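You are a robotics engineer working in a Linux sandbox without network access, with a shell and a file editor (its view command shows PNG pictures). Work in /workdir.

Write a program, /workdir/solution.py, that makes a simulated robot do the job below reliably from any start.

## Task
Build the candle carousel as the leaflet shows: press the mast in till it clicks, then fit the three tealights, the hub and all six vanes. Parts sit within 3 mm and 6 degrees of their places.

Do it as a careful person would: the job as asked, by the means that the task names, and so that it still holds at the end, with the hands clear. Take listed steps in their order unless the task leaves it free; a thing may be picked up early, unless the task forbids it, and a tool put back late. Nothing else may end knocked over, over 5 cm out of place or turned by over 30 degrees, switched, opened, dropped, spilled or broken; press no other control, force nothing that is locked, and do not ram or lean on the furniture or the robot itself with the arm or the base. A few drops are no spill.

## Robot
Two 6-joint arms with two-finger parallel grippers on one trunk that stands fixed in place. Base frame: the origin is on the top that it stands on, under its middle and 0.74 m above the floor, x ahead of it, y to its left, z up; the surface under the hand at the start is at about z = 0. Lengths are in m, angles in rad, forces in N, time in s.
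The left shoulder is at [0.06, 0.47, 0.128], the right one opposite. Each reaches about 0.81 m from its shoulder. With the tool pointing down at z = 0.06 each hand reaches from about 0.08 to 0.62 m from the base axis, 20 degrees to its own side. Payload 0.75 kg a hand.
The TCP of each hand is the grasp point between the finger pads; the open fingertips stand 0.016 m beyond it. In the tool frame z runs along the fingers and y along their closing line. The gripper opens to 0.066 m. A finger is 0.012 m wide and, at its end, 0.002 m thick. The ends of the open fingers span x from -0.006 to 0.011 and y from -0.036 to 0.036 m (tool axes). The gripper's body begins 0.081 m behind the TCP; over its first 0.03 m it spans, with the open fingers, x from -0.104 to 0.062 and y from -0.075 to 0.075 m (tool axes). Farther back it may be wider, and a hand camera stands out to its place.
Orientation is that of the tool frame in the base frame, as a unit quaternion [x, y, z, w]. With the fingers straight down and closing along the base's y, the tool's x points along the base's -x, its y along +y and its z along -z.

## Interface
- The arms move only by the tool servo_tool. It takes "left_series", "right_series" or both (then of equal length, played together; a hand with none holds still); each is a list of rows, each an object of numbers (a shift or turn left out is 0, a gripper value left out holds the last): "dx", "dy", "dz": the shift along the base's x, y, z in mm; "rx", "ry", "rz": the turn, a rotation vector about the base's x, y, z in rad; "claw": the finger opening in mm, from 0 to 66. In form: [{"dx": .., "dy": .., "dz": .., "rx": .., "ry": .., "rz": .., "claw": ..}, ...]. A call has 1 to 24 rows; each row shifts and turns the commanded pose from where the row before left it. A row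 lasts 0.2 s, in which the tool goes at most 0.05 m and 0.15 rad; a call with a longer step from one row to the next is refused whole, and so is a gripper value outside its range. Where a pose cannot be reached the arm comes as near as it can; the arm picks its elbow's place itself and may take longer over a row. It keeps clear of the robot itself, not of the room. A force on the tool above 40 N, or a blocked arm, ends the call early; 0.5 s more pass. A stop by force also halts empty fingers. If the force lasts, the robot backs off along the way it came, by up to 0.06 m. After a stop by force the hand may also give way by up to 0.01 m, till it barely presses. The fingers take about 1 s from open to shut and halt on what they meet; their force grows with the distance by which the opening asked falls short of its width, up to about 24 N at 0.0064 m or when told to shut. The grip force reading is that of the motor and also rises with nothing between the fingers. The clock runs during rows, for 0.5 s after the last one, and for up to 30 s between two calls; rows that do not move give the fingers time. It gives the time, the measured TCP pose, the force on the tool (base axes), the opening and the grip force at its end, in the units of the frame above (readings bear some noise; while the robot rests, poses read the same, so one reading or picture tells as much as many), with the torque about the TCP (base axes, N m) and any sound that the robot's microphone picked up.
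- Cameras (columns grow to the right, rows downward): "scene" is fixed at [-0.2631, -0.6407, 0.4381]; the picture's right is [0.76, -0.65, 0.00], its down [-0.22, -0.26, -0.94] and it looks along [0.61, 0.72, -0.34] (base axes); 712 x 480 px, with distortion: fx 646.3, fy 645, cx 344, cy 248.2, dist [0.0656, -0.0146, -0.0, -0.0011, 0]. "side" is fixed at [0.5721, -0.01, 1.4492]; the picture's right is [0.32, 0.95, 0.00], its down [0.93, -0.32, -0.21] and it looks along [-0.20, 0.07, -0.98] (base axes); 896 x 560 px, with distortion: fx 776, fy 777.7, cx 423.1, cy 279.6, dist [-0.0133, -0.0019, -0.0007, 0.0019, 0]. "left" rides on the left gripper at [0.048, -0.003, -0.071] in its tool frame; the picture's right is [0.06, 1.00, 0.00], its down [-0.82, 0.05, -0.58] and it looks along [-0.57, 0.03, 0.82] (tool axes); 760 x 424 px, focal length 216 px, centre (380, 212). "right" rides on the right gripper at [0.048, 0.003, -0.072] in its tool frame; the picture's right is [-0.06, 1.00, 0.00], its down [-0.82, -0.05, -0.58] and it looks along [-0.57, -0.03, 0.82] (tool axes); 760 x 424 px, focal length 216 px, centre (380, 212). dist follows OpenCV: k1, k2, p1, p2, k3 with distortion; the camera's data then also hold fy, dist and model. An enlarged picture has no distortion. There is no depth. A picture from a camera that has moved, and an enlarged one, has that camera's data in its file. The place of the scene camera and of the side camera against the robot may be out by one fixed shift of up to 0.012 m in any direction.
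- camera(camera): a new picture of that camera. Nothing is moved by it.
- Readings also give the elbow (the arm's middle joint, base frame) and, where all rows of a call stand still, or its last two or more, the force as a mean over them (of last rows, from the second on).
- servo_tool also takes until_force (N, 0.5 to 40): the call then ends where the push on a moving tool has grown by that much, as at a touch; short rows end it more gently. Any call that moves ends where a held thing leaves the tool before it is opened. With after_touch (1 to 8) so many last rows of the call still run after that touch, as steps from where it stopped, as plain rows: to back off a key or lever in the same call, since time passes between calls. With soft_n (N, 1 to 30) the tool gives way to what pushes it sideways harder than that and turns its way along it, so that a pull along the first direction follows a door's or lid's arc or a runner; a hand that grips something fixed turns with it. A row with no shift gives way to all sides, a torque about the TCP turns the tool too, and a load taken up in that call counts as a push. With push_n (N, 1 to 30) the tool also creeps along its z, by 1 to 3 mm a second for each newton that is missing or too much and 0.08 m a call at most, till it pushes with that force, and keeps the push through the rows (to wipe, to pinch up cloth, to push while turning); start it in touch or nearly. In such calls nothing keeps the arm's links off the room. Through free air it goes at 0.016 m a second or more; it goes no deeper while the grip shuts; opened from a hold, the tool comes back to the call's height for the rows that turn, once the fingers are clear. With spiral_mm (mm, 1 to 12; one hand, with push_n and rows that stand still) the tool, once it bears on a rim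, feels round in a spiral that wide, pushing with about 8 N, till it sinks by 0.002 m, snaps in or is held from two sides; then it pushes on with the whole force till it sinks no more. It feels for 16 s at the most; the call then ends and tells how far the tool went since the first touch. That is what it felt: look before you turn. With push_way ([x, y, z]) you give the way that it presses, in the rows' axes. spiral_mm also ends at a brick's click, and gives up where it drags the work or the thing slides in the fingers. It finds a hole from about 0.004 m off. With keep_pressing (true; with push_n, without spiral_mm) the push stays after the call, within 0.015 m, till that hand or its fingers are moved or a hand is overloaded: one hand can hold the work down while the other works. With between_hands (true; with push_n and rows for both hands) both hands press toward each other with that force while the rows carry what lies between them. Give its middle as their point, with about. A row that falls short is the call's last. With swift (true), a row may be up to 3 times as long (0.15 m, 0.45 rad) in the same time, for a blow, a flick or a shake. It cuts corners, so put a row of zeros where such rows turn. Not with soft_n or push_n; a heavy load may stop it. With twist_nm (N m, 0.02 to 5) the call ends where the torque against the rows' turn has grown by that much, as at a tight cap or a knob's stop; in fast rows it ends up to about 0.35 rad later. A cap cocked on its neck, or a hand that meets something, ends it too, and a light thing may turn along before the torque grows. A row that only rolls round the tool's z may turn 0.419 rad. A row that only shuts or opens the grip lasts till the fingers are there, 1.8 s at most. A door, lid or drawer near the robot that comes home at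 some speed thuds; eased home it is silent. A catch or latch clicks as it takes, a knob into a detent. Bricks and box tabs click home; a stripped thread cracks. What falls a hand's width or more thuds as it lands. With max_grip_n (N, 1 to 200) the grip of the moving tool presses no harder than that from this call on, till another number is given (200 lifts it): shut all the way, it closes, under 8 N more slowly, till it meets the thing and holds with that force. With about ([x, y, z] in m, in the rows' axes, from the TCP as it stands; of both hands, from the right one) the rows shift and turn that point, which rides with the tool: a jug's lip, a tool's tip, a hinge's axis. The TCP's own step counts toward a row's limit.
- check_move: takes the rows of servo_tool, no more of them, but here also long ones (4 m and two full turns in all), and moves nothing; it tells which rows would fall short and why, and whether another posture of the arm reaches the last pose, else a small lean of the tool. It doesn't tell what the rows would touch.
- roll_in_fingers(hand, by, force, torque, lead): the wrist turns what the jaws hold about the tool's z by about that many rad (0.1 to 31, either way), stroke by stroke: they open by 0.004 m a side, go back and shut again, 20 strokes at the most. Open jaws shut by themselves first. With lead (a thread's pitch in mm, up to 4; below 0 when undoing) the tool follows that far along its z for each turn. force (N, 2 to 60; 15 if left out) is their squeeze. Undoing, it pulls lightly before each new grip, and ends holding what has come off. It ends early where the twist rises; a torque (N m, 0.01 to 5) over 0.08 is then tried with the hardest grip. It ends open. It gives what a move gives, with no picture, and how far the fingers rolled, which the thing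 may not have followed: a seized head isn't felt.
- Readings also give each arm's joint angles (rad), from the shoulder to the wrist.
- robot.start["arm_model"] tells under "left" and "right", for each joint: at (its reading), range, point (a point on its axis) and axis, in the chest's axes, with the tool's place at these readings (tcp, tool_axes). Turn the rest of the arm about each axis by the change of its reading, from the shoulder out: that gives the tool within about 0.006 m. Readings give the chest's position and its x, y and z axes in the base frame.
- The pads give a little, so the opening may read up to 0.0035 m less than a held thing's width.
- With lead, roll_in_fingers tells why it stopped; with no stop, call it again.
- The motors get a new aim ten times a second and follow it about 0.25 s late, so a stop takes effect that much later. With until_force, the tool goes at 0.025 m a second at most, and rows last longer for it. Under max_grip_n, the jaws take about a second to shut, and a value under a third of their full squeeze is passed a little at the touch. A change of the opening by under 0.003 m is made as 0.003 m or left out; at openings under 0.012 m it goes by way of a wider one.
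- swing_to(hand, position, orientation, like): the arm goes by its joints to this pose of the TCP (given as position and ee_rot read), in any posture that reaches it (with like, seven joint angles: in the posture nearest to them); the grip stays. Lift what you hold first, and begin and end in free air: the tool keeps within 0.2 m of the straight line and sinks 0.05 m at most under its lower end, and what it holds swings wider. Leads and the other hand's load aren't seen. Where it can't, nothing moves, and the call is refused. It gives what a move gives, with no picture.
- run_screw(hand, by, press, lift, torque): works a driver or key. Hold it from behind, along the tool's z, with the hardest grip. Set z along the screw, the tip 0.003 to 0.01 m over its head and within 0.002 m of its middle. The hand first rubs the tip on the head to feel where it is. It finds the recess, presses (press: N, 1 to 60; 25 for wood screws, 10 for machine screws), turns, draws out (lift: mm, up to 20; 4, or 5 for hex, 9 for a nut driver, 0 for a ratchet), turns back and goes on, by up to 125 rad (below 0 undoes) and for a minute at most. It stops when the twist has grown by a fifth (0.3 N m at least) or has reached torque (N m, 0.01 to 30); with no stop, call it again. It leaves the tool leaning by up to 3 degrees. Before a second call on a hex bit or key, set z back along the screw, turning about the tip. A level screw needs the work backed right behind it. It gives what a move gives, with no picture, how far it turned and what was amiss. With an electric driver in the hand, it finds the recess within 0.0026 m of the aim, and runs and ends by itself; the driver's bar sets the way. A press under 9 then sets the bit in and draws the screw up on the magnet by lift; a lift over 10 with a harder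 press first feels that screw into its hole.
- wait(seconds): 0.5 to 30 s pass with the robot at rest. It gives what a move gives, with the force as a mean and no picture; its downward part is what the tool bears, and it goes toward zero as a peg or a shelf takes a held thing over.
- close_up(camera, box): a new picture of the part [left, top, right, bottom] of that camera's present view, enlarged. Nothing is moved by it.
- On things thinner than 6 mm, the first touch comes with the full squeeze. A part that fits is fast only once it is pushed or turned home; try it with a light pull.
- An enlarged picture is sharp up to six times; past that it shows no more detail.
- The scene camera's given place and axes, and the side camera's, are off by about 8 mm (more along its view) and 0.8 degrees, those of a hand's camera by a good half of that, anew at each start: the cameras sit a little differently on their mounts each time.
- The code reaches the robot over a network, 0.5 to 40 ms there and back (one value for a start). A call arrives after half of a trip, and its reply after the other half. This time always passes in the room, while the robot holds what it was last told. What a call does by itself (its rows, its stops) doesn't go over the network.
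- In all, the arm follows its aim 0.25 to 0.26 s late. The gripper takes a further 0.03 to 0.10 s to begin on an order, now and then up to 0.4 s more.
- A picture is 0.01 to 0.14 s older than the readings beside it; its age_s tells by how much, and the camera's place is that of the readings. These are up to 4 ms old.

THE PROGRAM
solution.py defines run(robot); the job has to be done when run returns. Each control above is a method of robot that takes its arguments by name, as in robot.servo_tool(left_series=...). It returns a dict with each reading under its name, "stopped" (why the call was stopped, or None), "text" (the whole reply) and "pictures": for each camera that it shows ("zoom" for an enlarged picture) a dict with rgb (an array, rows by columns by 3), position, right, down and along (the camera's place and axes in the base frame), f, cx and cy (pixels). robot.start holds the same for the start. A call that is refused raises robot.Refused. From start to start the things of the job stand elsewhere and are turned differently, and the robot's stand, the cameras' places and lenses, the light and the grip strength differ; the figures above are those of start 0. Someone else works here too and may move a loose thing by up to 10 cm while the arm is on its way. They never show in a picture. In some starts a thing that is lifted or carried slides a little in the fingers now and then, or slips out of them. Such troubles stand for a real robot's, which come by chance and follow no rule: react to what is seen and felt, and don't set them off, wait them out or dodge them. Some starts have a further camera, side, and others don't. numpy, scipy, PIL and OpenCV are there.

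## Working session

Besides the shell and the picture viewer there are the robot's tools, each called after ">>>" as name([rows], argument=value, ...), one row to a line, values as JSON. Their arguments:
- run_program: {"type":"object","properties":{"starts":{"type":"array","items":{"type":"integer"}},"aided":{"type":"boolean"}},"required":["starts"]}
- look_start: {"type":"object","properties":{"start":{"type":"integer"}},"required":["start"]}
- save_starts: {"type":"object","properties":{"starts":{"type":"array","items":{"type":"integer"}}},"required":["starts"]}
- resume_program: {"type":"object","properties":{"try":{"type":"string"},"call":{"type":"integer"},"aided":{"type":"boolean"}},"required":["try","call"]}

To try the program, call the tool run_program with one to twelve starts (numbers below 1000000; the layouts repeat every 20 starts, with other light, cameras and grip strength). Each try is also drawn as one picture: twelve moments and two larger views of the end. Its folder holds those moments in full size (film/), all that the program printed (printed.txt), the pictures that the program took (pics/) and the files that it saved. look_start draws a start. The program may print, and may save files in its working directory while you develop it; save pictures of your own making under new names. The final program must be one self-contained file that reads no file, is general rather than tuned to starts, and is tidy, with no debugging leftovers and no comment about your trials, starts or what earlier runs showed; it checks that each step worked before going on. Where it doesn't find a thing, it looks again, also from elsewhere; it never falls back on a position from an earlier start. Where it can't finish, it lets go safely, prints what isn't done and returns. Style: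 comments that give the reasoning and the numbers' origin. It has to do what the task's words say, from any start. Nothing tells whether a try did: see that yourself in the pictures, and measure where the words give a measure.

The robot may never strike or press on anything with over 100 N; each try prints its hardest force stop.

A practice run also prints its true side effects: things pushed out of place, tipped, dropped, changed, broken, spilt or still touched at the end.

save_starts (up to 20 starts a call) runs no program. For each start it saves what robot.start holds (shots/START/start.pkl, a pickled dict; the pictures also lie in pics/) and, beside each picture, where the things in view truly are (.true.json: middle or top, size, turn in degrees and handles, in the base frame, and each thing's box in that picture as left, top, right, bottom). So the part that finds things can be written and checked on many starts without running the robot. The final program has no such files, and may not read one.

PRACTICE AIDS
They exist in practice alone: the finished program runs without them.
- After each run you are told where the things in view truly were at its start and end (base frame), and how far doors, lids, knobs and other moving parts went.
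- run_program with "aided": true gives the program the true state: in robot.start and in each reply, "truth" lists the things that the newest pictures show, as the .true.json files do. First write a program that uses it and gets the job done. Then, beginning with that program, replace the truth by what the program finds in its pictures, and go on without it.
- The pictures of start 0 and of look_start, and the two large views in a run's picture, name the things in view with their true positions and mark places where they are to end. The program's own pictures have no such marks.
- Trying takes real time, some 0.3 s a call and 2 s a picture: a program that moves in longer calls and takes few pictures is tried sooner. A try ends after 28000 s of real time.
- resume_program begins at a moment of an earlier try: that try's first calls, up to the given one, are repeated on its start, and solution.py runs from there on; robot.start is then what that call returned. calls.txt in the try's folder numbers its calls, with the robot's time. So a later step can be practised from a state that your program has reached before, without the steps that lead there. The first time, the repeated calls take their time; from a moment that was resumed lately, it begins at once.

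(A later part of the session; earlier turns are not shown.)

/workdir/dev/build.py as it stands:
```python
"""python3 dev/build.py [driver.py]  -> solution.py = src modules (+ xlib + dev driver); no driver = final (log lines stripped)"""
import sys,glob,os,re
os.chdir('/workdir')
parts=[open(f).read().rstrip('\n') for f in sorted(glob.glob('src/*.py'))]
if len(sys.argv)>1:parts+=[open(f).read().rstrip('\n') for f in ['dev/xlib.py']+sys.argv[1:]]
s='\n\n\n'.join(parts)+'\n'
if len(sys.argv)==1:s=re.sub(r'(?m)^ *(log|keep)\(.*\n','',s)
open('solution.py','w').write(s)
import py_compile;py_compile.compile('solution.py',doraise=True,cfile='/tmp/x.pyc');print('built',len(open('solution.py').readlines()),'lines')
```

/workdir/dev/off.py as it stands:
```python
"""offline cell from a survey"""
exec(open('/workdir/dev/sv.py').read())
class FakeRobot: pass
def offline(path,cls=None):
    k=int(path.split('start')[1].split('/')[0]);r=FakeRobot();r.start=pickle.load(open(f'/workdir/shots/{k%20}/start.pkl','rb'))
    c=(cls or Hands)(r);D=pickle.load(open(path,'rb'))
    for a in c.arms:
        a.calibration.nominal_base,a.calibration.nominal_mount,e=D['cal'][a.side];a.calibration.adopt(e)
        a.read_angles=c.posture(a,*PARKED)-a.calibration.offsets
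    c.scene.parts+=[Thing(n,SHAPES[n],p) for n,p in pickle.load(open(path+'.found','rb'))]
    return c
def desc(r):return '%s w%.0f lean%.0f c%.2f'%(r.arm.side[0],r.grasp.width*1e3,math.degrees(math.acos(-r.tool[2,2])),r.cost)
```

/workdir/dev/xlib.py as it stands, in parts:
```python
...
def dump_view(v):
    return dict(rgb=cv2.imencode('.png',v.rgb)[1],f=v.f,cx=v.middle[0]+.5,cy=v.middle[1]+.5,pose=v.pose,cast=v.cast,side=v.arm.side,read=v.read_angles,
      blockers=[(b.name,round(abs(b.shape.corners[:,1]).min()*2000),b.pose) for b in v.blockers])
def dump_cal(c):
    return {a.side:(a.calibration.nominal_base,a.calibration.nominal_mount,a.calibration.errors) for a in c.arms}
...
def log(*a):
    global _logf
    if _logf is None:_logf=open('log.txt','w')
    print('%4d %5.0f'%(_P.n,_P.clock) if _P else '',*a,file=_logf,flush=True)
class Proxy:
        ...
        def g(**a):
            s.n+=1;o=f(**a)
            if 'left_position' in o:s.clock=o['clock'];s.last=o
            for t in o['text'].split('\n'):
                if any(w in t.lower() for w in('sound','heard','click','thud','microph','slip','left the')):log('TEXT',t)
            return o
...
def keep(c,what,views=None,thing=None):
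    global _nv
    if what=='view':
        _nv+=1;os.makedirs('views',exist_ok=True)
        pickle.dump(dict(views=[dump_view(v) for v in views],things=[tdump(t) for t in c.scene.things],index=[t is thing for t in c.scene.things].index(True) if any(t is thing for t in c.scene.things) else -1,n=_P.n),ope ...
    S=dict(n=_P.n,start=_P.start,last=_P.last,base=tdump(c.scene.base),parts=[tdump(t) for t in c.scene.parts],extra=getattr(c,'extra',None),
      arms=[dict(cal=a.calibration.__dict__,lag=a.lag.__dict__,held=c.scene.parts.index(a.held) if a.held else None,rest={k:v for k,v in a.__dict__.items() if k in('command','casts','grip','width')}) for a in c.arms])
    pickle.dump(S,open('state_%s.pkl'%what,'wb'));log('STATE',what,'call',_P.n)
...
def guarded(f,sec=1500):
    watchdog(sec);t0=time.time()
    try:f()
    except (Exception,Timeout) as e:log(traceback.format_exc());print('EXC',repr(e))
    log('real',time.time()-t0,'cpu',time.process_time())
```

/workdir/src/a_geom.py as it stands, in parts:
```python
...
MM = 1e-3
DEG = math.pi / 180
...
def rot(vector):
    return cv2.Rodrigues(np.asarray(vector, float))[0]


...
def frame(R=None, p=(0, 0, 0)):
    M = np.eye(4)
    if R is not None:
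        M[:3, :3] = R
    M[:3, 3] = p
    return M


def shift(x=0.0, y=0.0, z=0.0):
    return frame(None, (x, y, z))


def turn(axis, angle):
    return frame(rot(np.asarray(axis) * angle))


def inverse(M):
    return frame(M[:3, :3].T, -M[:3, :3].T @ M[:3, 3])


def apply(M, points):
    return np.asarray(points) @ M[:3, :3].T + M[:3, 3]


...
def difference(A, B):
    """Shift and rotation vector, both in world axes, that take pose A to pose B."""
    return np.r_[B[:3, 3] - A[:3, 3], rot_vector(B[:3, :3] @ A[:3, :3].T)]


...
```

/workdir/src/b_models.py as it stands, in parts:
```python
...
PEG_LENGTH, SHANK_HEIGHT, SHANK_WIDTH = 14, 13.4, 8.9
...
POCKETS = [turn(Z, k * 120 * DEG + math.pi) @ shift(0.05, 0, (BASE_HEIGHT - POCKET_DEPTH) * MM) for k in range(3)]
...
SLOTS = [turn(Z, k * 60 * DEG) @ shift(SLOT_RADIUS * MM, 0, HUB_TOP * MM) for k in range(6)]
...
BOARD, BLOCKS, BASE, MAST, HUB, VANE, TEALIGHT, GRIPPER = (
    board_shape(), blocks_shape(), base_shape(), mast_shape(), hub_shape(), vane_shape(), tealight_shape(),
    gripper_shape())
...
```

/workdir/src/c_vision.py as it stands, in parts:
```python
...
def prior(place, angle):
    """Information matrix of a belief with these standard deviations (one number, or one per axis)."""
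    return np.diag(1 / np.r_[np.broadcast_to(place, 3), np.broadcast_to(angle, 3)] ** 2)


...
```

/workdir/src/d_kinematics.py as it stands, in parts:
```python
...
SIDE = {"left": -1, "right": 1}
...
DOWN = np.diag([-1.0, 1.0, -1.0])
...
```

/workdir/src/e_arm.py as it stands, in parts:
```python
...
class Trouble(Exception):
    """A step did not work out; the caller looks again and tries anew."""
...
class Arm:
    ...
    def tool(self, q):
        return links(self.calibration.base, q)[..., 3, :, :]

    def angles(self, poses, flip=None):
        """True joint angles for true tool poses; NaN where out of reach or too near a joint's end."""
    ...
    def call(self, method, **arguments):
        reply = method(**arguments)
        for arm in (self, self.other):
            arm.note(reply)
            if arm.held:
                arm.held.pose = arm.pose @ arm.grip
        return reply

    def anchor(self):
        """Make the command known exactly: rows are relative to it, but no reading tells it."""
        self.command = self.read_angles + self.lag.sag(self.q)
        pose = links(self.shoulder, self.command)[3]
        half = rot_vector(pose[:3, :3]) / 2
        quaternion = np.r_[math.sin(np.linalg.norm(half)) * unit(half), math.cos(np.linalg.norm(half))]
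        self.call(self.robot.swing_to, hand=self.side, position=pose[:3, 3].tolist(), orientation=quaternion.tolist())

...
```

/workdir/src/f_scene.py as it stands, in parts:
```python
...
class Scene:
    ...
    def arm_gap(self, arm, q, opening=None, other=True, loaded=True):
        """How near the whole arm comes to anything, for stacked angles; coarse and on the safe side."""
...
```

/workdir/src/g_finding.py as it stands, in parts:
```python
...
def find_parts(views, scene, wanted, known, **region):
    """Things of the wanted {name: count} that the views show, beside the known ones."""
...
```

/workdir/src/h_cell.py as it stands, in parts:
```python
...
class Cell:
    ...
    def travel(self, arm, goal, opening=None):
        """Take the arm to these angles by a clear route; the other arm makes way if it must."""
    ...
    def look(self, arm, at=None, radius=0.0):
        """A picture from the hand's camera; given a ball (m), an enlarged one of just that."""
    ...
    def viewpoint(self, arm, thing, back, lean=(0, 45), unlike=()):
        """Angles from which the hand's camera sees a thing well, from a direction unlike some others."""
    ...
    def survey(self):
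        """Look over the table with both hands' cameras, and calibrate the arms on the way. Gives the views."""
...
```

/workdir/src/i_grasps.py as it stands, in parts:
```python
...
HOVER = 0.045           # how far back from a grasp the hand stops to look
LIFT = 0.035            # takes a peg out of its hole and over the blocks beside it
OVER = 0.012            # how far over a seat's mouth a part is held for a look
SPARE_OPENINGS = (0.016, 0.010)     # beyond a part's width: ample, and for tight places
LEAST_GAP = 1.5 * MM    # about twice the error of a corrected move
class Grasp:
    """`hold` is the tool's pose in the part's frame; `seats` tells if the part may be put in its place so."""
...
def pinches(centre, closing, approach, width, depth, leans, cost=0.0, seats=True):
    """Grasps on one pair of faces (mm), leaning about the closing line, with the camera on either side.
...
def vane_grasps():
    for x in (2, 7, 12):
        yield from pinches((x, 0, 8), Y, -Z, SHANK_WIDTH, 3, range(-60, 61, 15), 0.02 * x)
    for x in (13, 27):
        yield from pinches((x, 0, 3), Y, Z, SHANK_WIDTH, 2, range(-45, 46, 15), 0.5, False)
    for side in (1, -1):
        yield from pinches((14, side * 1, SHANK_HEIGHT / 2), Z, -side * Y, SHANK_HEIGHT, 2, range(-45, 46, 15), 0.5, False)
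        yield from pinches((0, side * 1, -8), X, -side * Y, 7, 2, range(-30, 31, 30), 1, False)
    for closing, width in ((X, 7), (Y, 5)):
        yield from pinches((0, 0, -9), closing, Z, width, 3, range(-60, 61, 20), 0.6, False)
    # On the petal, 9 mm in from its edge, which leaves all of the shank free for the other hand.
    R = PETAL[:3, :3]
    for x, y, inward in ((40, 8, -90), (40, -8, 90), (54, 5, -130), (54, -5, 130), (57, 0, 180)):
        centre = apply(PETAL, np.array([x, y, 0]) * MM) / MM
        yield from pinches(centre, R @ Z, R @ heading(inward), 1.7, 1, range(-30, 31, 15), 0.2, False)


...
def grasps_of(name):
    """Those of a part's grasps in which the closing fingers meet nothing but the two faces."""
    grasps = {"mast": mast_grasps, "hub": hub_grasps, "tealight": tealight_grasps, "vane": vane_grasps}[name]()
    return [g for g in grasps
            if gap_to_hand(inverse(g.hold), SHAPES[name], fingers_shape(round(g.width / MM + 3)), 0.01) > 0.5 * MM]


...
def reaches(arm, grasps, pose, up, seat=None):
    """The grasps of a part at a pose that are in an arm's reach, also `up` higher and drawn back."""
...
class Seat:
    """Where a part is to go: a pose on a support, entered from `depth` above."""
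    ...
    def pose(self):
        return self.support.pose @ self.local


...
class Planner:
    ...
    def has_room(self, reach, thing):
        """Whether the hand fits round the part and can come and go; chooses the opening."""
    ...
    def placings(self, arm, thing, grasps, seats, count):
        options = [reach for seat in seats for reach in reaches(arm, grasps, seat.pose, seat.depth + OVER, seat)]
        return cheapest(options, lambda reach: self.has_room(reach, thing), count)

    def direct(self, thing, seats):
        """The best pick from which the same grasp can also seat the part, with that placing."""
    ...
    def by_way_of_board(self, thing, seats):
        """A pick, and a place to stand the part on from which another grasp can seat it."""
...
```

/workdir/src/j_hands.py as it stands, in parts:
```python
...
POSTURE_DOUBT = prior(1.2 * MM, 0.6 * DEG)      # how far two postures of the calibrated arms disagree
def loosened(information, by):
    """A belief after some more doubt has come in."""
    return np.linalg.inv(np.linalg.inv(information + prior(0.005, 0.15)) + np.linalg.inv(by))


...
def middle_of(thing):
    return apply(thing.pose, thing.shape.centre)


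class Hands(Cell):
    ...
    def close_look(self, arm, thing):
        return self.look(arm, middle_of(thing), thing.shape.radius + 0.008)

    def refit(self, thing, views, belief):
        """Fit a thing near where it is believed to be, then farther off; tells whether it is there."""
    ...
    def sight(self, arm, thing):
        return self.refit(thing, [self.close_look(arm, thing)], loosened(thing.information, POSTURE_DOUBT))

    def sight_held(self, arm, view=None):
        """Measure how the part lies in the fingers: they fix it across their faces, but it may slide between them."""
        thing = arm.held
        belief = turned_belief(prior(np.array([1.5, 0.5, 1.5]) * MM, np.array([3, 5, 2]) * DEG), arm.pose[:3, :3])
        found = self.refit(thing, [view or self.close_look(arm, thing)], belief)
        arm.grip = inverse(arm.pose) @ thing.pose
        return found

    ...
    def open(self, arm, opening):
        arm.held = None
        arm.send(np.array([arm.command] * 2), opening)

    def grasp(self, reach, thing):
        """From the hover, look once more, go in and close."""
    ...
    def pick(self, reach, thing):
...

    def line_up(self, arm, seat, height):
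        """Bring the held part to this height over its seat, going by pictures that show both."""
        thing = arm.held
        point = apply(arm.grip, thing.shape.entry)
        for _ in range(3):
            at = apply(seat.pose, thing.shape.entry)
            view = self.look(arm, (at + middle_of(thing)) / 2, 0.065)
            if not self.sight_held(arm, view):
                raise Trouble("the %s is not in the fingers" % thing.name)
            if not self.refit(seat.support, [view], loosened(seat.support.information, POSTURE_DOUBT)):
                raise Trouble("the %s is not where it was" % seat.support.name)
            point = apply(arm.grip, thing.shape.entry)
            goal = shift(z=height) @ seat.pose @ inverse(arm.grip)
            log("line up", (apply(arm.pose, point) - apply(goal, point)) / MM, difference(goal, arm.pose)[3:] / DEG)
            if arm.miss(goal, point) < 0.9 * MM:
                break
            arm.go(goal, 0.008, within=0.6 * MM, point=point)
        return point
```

```bash
cd /workdir; python3 - <<'E'
s=open('/workdir/src/i_grasps.py').read()
s=s.replace('''    for closing, width in ((X, 7), (Y, 5)):''','''    # Across the shank's edges, for one that lies aslant.
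    for roll in (-60, -35, -17, 17, 35, 60):
        closing = rot(roll * DEG * X) @ Z
        width = np.abs(closing) @ [0, SHANK_WIDTH, SHANK_HEIGHT]
        for side in (1, -1):
            yield from pinches((14, 0, SHANK_HEIGHT / 2), closing, side * np.cross(X, closing), width, 2.5,
                               range(-40, 41, 20), 1.2, False)
    for closing, width in ((X, 7), (Y, 5)):''')
s=s.replace("SPARE_OPENINGS = (0.016, 0.010)     # beyond a part's width: ample, and for tight places","SPARE_OPENINGS = (0.016, 0.011, 0.007)      # beyond a part's width: ample, and for tight places")
open('/workdir/src/i_grasps.py','w').write(s)
E
cat > dev/t41.py <<'E'
exec(open('/workdir/dev/off.py').read())
import collections
for path in sys.argv[1:]:
    c=offline(path);sc=c.scene;P=c.planner;print(path,c.left.calibration.base[:2,3]);sc.mast.pose=sc.base.pose@shift(z=.006)
    for t in [t for t in sc.parts if t.name=='vane']:
        out=[]
        for a in c.arms:
            R=reaches(a,grasps_of('vane'),t.pose,LIFT);ok=[r for r in R if P.has_room(r,t)]
            out.append((len(R),dict(collections.Counter(round(r.grasp.width*1e3) for r in ok))))
        if sum(sum(o[1].values()) for o in out)<10:print('  ',(middle_of(t)*1e3).round(),'up',t.pose[2,:3].round(2),out)
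    hub=[t for t in sc.parts if t.name=='hub'][0];vs=[t for t in sc.parts if t.name=='vane']
    for a in c.arms:
        o=[]
        d=a.calibration.base[:2,3]-sc.mast.pose[:2,3];az=math.atan2(d[1],d[0])
        for k in range(0,360,30):
            hub.pose=sc.mast.pose@shift(z=.132)@turn(Z,az+k*DEG)
            for v,s in zip(vs,SLOTS):v.pose=hub.pose@s
            p=P.placings(a,vs[0],[g for g in grasps_of('vane') if g.seats],[Seat(hub,SLOTS[0],.014)],1)
            o.append('%.1f'%p[0].cost if p else ' - ')
        print('   ',a.side[0],'D=%.2f'%np.linalg.norm(d),*o)
E
timeout 550 python3 dev/t41.py runs/014_start*/survey.pkl
```

```text
runs/014_start21/survey.pkl [-0.317  0.541]
    l D=0.62 0.7 0.7  -   -   -   -   -   -   -   -  1.1 0.7
    r D=0.50 0.5 0.5 0.5 0.6 0.7 0.7 0.7 0.7 0.7 0.6 0.5 0.5
runs/014_start25/survey.pkl [-0.259  0.49 ]
    l D=0.55 0.6 0.6 0.6  -  1.1 0.9 0.8 0.9 1.1  -  0.6 0.6
    r D=0.52 0.5 0.5 0.6 0.7 0.7 0.7 0.7 0.7 0.7 0.7 0.6 0.5
runs/014_start30/survey.pkl [-0.322  0.437]
   [119. 195.  19.] up [ 0.13 -0.98  0.18] [(107, {13: 6, 15: 2}), (0, {})]
    l D=0.54 0.5 0.5 0.6  -  0.8 0.8 0.8 0.8 0.8  -  0.6 0.5
    r D=0.58 0.6 0.6 0.7  -   -  1.1 1.1 1.1  -   -  0.7 0.6
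runs/014_start34/survey.pkl [-0.254  0.541]
   [ -63. -367.   14.] up [ 0.01 -0.87  0.5 ] [(0, {}), (95, {16: 2})]
    l D=0.59 0.6 0.6  -   -   -  1.1 1.1 1.1  -   -  0.8 0.6
    r D=0.47 0.5 0.5 0.5 0.5 0.6 0.6 0.6 0.6 0.6 0.5 0.5 0.5
runs/014_start35/survey.pkl [-0.315  0.488]
   [-195. -204.    6.] up [-0.02 -0.91  0.41] [(4, {}), (66, {16: 2, 15: 4})]
    l D=0.58 0.6 0.6 0.7  -   -  1.1 1.1 1.1  -   -  0.7 0.6
    r D=0.54 0.5 0.5 0.6  -  0.8 0.8 0.8 0.8 0.8  -  0.6 0.5
runs/014_start36/survey.pkl [-0.319  0.387]
   [  92. -150.   19.] up [ 0.11 -0.98  0.17] [(33, {}), (71, {13: 5, 15: 2})]
    l D=0.50 0.5 0.5 0.5 0.6 0.6 0.7 0.7 0.7 0.6 0.6 0.5 0.5
    r D=0.63 0.7 0.7  -   -   -   -   -   -   -   -   -  0.7
runs/014_start37/survey.pkl [-0.266  0.49 ]
    l D=0.55 0.6 0.6 0.6  -  1.1 0.9 0.9 0.9 1.1  -  0.6 0.6
    r D=0.52 0.5 0.5 0.6 0.7 0.7 0.7 0.7 0.7 0.7 0.7 0.6 0.5
runs/014_start38/survey.pkl [-0.313  0.49 ]
   [116. -74.  19.] up [ 0.11 -0.98  0.18] [(24, {}), (70, {13: 4, 15: 4})]
   [   7. -369.   14.] up [ 0.01 -0.87  0.49] [(0, {}), (103, {16: 2})]
    l D=0.58 0.6 0.6 0.7  -   -  1.1 1.1 1.1  -   -  0.7 0.6
    r D=0.54 0.5 0.6 0.6  -  0.9 0.8 0.8 0.8 0.9  -  0.6 0.6
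```

```bash
cd /workdir; python3 - <<'E'
s=open('/workdir/src/j_hands.py').read()
a=s.index("    def line_up(self")
s=s[:a]+'''    def sight_both(self, arm, seat):
        """One picture of the held part and its seat: what is off in the calibration then cancels."""
        thing = arm.held
        at = apply(seat.pose, thing.shape.entry)
        view = self.look(arm, (at + middle_of(thing)) / 2, 0.065)
        if not self.sight_held(arm, view):
            raise Trouble("the %s is not in the fingers" % thing.name)
        if seat.support is not self.scene.board:
            if not self.refit(seat.support, [view], loosened(seat.support.information, POSTURE_DOUBT)):
                raise Trouble("the %s is not where it was" % seat.support.name)

    def lower(self, arm, seat, height, step, within=None):
        """Take the held part to this height over its seat. Gives how far above that it has stayed."""
        point = apply(arm.grip, arm.held.shape.entry)
        goal = shift(z=height) @ seat.pose @ inverse(arm.grip)
        arm.go(goal, step, within, point)
        miss = apply(arm.pose, point) - apply(goal, point)
        log("lowered to", height / MM, miss / MM, difference(goal, arm.pose)[3:] / DEG, arm.reply[arm.side + "_contact_force"])
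        return miss[2]

    def enter(self, arm, seat):
        """Get the held part a little way into its seat; if it stays on the rim, look and aim again."""
        for _ in range(4):
            self.sight_both(arm, seat)
            self.lower(arm, seat, seat.depth + 0.003, 0.008, 0.9 * MM)
            # The arm gives about 1 mm per newton, so a part on the rim is pressed with some 6 N only.
            if self.lower(arm, seat, max(seat.depth - 0.007, 0), 0.003) < 0.004:
                return
            self.lower(arm, seat, seat.depth + 0.006, 0.006)
        raise Trouble("the %s doesn't go in" % arm.held.name)

    def let_go(self, arm, opening):
        self.open(arm, opening)
        arm.go(arm.pose @ shift(z=-0.01), 0.005, rest=0)
        arm.go(arm.pose @ shift(z=0.01 - HOVER), 0.02)

    def held_grasp(self, arm):
        return Grasp(inverse(arm.grip), arm.width)

    def place(self, reach):
        arm, seat, thing = reach.arm, reach.seat, reach.arm.held
        self.travel(arm, reach.hover)
        self.enter(arm, seat)
        self.lower(arm, seat, -0.001, 0.003)
        if thing.shape is MAST:
            self.press_home(arm)
        self.let_go(arm, reach.opening)
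        thing.pose, thing.information = seat.pose, prior(1.5 * MM, 2 * DEG)
        self.sight(arm, thing)
        log("placed", thing.name, difference(seat.pose, thing.pose) / [MM, MM, MM, DEG, DEG, DEG])

    def press_home(self, arm):
        for force in (18, 24, 30):
            reply = arm.call(self.robot.servo_tool, **{arm.side + "_series": [{}] * 7}, push_n=force, push_way=[0, 0, -1])
            if "heard" in reply["text"]:
                break
        arm.anchor()

    def hand_over(self, giving, taking):
        giver, taker, thing = giving.arm, taking.arm, giving.arm.held
        self.travel(giver, giving.hover)
        self.travel(taker, taking.hover, taking.opening)
        if not self.sight(taker, thing):
            raise Trouble("the %s is not in the fingers" % thing.name)
        giver.grip = inverse(giver.pose) @ thing.pose
        self.grasp(taking, thing)
        self.let_go(giver, giving.opening)
        if not self.sight_held(taker):
            raise Trouble("the %s is not in the fingers" % thing.name)
'''
s=s.replace("rest=0) \n","rest=0)\n")
open('/workdir/src/j_hands.py','w').write(s)
E
cat > dev/x_4.py <<'E'
def run(robot):
    def go():
        c=Hands(Proxy(robot));V=c.survey();sc=c.scene;P=c.planner
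        pickle.dump(dict(views=[dump_view(v) for v in V],cal=dump_cal(c)),open('survey.pkl','wb'))
        sc.parts+=find_parts(V,sc,dict(vane=6,tealight=3,hub=1),[sc.mast]);del V
        def do(t,seats,p):
            log('PLAN',t.name,p.pick.arm.side,p.pick.grasp.width,p.pick.tool[2,2],p.placing.tool[2,2])
            c.pick(p.pick,t);a=p.pick.arm
            r=P.placings(a,t,[c.held_grasp(a)],seats,1)[0];c.place(r);return r.seat
        seats=[Seat(sc.base,shift(z=.006)@turn(Z,k*30*DEG),.014) for k in range(12)]
        do(sc.mast,seats,P.direct(sc.mast,seats));sc.mast.pose=sc.base.pose@seats[0].local;keep(c,'mast')
        seats=[Seat(sc.base,p,.008) for p in POCKETS]
        for t in [t for t in sc.parts if t.name=='tealight']:
            try:
                p=P.direct(t,seats)
                if not p:
                    p=P.by_way_of_board(t,seats);do(t,[p.placing.seat],p);p=P.direct(t,seats)
                seats.remove(do(t,seats,p))
            except Trouble as e:
                log(traceback.format_exc());print(e)
                if any(a.held for a in c.arms):return
        keep(c,'tea')
        hub=[t for t in sc.parts if t.name=='hub'][0];seats=[Seat(sc.mast,shift(z=.132)@turn(Z,k*20*DEG),.018) for k in range(18)]
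        p=P.direct(hub,seats);c.pick(p.pick,hub);a=p.pick.arm;keep(c,'hub_held')
        s=SIDE[a.side];mid=(c.left.calibration.base[1,3]+c.right.calibration.base[1,3])/2
        for lean in(80,60):
            for sp in(0,90,-90,180):
                q=a.angles(frame(rot(X*s*lean*DEG)@DOWN@rot(Z*sp*DEG),[-.15,mid-s*.05,.2]),1)
                if not np.isnan(q).any():break
            else:continue
            break
        c.travel(a,q);eyes=[]
        for lean in((75,90),(60,90),(45,75)):
            eyes0=[apply(hub.pose,[0,0,.2])]*2
            q=c.viewpoint(a.other,hub,.08,lean,eyes+eyes0)
            if q is None or c.scene.arm_gap(a.other,q[None])[0]<.01:log('none');continue
            c.travel(a.other,q);z=c.close_look(a.other,hub);eyes.append(z.pose[:3,3]);keep(c,'view',[z],hub)
        keep(c,'hub_shown')
    guarded(go,1300)
E
python3 dev/build.py dev/x_4.py
```

```text
built 2172 lines
```

>>> run_program(starts=[25,30])

```text
start 25: the program ran to its end; ended at 107 s after 72 calls; force stops 0; side effects: carousel light1 is still touched; picture: runs/018_start25/film.png
truly, at the start (base frame, m): red heart tealight middle [0.197, 0.272, 0.021], turned 55.0 degrees; red heart tealight middle [0.143, 0.183, 0.015], turned -53.0 degrees; red heart tealight middle [0.255, 0.344, 0.021], turned 113.0 degrees; fan hub middle [0.435, 0.229, 0.026], turned 116.0 degrees; petal vane middle [0.125, -0.002, 0.013], turned 146.0 degrees; petal vane middle [0.309, -0.192, 0.021], turned 143.0 degrees; petal vane middle [0.43, -0.174, 0.019], turned -134.0 degrees; petal vane middle [0.104, -0.239, 0.011], turned 64.0 degrees; petal vane middle [0.294, -0.416, 0.014], turned -160.0 degrees; petal vane middle [0.403, -0.328, 0.016], turned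 17.0 degrees; brass mast middle [0.393, 0.13, 0.088], turned -90.0 degrees; carousel base middle [0.313, -0.02, 0.019], turned -90.0 degrees; teal work board middle [0.323, -0.02, 0.014], turned -90.0 degrees; candle carousel leaflet middle [0.595, -0.033, 0.133], turned -89.0 degrees
truly, at the end (base frame, m): red heart tealight middle [0.198, 0.271, 0.058], turned 55.0 degrees; red heart tealight middle [0.142, 0.183, 0.015], turned -53.0 degrees; red heart tealight middle [0.255, 0.344, 0.021], turned 113.0 degrees; fan hub middle [0.435, 0.229, 0.026], turned 116.0 degrees; petal vane middle [0.125, -0.002, 0.013], turned 146.0 degrees; petal vane middle [0.309, -0.192, 0.021], turned 143.0 degrees; petal vane middle [0.43, -0.174, 0.019], turned -134.0 degrees; petal vane middle [0.104, -0.239, 0.011], turned 64.0 degrees; petal vane middle [0.294, -0.416, 0.014], turned -160.0 degrees; petal vane middle [0.403, -0.328, 0.016], turned 17.0 degrees; brass mast middle [0.313, -0.02, 0.09], turned 178.0 degrees; carousel base middle [0.313, -0.02, 0.019], turned -90.0 degrees; teal work board middle [0.323, -0.02, 0.014], turned -90.0 degrees; candle carousel leaflet middle [0.595, -0.033, 0.133], turned -89.0 degrees
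EXC IndexError('list index out of range')

start 30: the program ran to its end; ended at 111 s after 71 calls; force stops 0; side effects: carousel light1 is still touched; picture: runs/018_start30/film.png
truly, at the start (base frame, m): red heart tealight middle [0.26, 0.397, 0.021], turned -166.0 degrees; red heart tealight middle [0.162, -0.015, 0.012], turned -156.0 degrees; red heart tealight middle [0.203, 0.336, 0.018], turned 30.0 degrees; fan hub middle [0.459, 0.356, 0.026], turned 133.0 degrees; petal vane middle [0.284, -0.084, 0.019], turned -18.0 degrees; petal vane middle [0.447, -0.181, 0.015], turned -52.0 degrees; petal vane middle [0.491, 0.224, 0.019], turned 75.0 degrees; petal vane middle [0.292, -0.347, 0.019], turned -109.0 degrees; petal vane middle [0.342, -0.225, 0.023], turned -82.0 degrees; petal vane middle [0.452, -0.296, 0.019], turned 62.0 degrees; brass mast middle [0.443, 0.18, 0.088], turned -90.0 degrees; carousel base middle [0.363, 0.03, 0.019], turned -90.0 degrees; teal work board middle [0.373, 0.03, 0.014], turned -90.0 degrees; candle carousel leaflet middle [0.64, 0.03, 0.133], turned -90.0 degrees
truly, at the end (base frame, m): red heart tealight middle [0.261, 0.398, 0.059], turned -165.0 degrees; red heart tealight middle [0.162, -0.015, 0.012], turned -156.0 degrees; red heart tealight middle [0.203, 0.336, 0.018], turned 29.0 degrees; fan hub middle [0.459, 0.356, 0.026], turned 133.0 degrees; petal vane middle [0.284, -0.084, 0.019], turned -18.0 degrees; petal vane middle [0.447, -0.182, 0.015], turned -52.0 degrees; petal vane middle [0.491, 0.224, 0.019], turned 75.0 degrees; petal vane middle [0.292, -0.347, 0.019], turned -109.0 degrees; petal vane middle [0.342, -0.225, 0.023], turned -82.0 degrees; petal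 vane middle [0.452, -0.296, 0.019], turned 62.0 degrees; brass mast middle [0.363, 0.03, 0.09], turned 178.0 degrees; carousel base middle [0.363, 0.03, 0.019], turned -90.0 degrees; teal work board middle [0.373, 0.03, 0.014], turned -90.0 degrees
EXC IndexError('list index out of range')
```

```bash
cd /workdir; grep -av "   view" runs/018_start25/log.txt | tail -n +31 | cut -c1-150
```

```text
  36    54 PLAN mast left 0.0125 -0.9659258262890683 -0.9659258262890683
  39    70 refit mast share 0.93 226 [-0.18  0.02  0.98  0.43 -0.73  0.18]
  43    74 at grasp [ 0.48  0.74 -0.26]
  44    75 shut on 11.9 of 12.5 33.3
  47    78 refit mast share 0.96 220 [ 0.46 -0.49 -0.37 -0.16 -0.45 -0.2 ]
  49    81 refit mast share 0.92 156 [ 0.25 -0.34 -1.24 -0.18 -0.15  0.  ]
  49    81 refit base share 0.97 228 [ 0.4  -0.13 -0.94 -0.17 -0.21 -0.03]
  54    86 lowered to 17.0 [ 0.24  2.47 -2.01] [ 0.77 -0.3  -0.16] [2.4, -3.9, -2.0]
  55    88 lowered to 7.0 [ 0.38 -0.    1.73] [ 0.22 -0.42 -0.48] [4.1, -7.8, 1.1]
  56    89 lowered to -1.0 [ 0.39 -0.23  2.62] [ 0.18 -0.52 -0.55] [4.0, -6.7, 2.5]
  58    93 TEXT heard: snap
  63    97 refit mast share 0.89 228 [-0.17  0.36  0.83 -0.27 -0.17  0.15]
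  63    97 placed mast [-0.17  0.36  0.83 -0.27 -0.17  0.15]
  63    97 STATE mast call 63
  63    97 PLAN tealight left 0.038608030252785495 -0.987012008378702 -0.9852804446856903
  65   100 refit tealight share 0.91 231 [ 0.31  1.19 -0.08  0.48 -0.07 -0.91]
  68   104 at grasp [-0.57  0.43 -1.52]
  69   105 shut on 37.1 of 38.6080302527855 32.8
  72   107 refit tealight share 0.79 252 [-0.28  0.62  0.7   1.87 -0.45 -0.32]
  72   107 Traceback (most recent call last):
  File "solution.py", line 2129, in guarded
    try:f()
        ~^^
  File "solution.py", line 2151, in go
    seats.remove(do(t,seats,p))
                 ~~^^^^^^^^^^^
  File "solution.py", line 2142, in do
    r=P.placings(a,t,[c.held_grasp(a)],seats,1)[0];c.place(r);return r.seat
      ~~~~~~~~~~~~~~~~~~~~~~~~~~~~~~~~~~~~~~~~~^^^
IndexError: list index out of range

  72   107 real 179.03735160827637 cpu 14.210803085
```

```bash
cd /workdir; ls; wc -l src/*.py dev/x*.py
```

```text
dev
pics
runs
shots
solution.py
src
start0
v
   291 src/a_geom.py
   121 src/b_models.py
   252 src/c_vision.py
   114 src/d_kinematics.py
   220 src/e_arm.py
   178 src/f_scene.py
   215 src/g_finding.py
   204 src/h_cell.py
   297 src/i_grasps.py
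   168 src/j_hands.py
    23 dev/x_1.py
    22 dev/x_2.py
    15 dev/x_3.py
    39 dev/x_4.py
    24 dev/x_body.py
    27 dev/x_ctrl.py
    24 dev/x_ctrl2.py
     8 dev/x_survey.py
    51 dev/xlib.py
  2293 total
```

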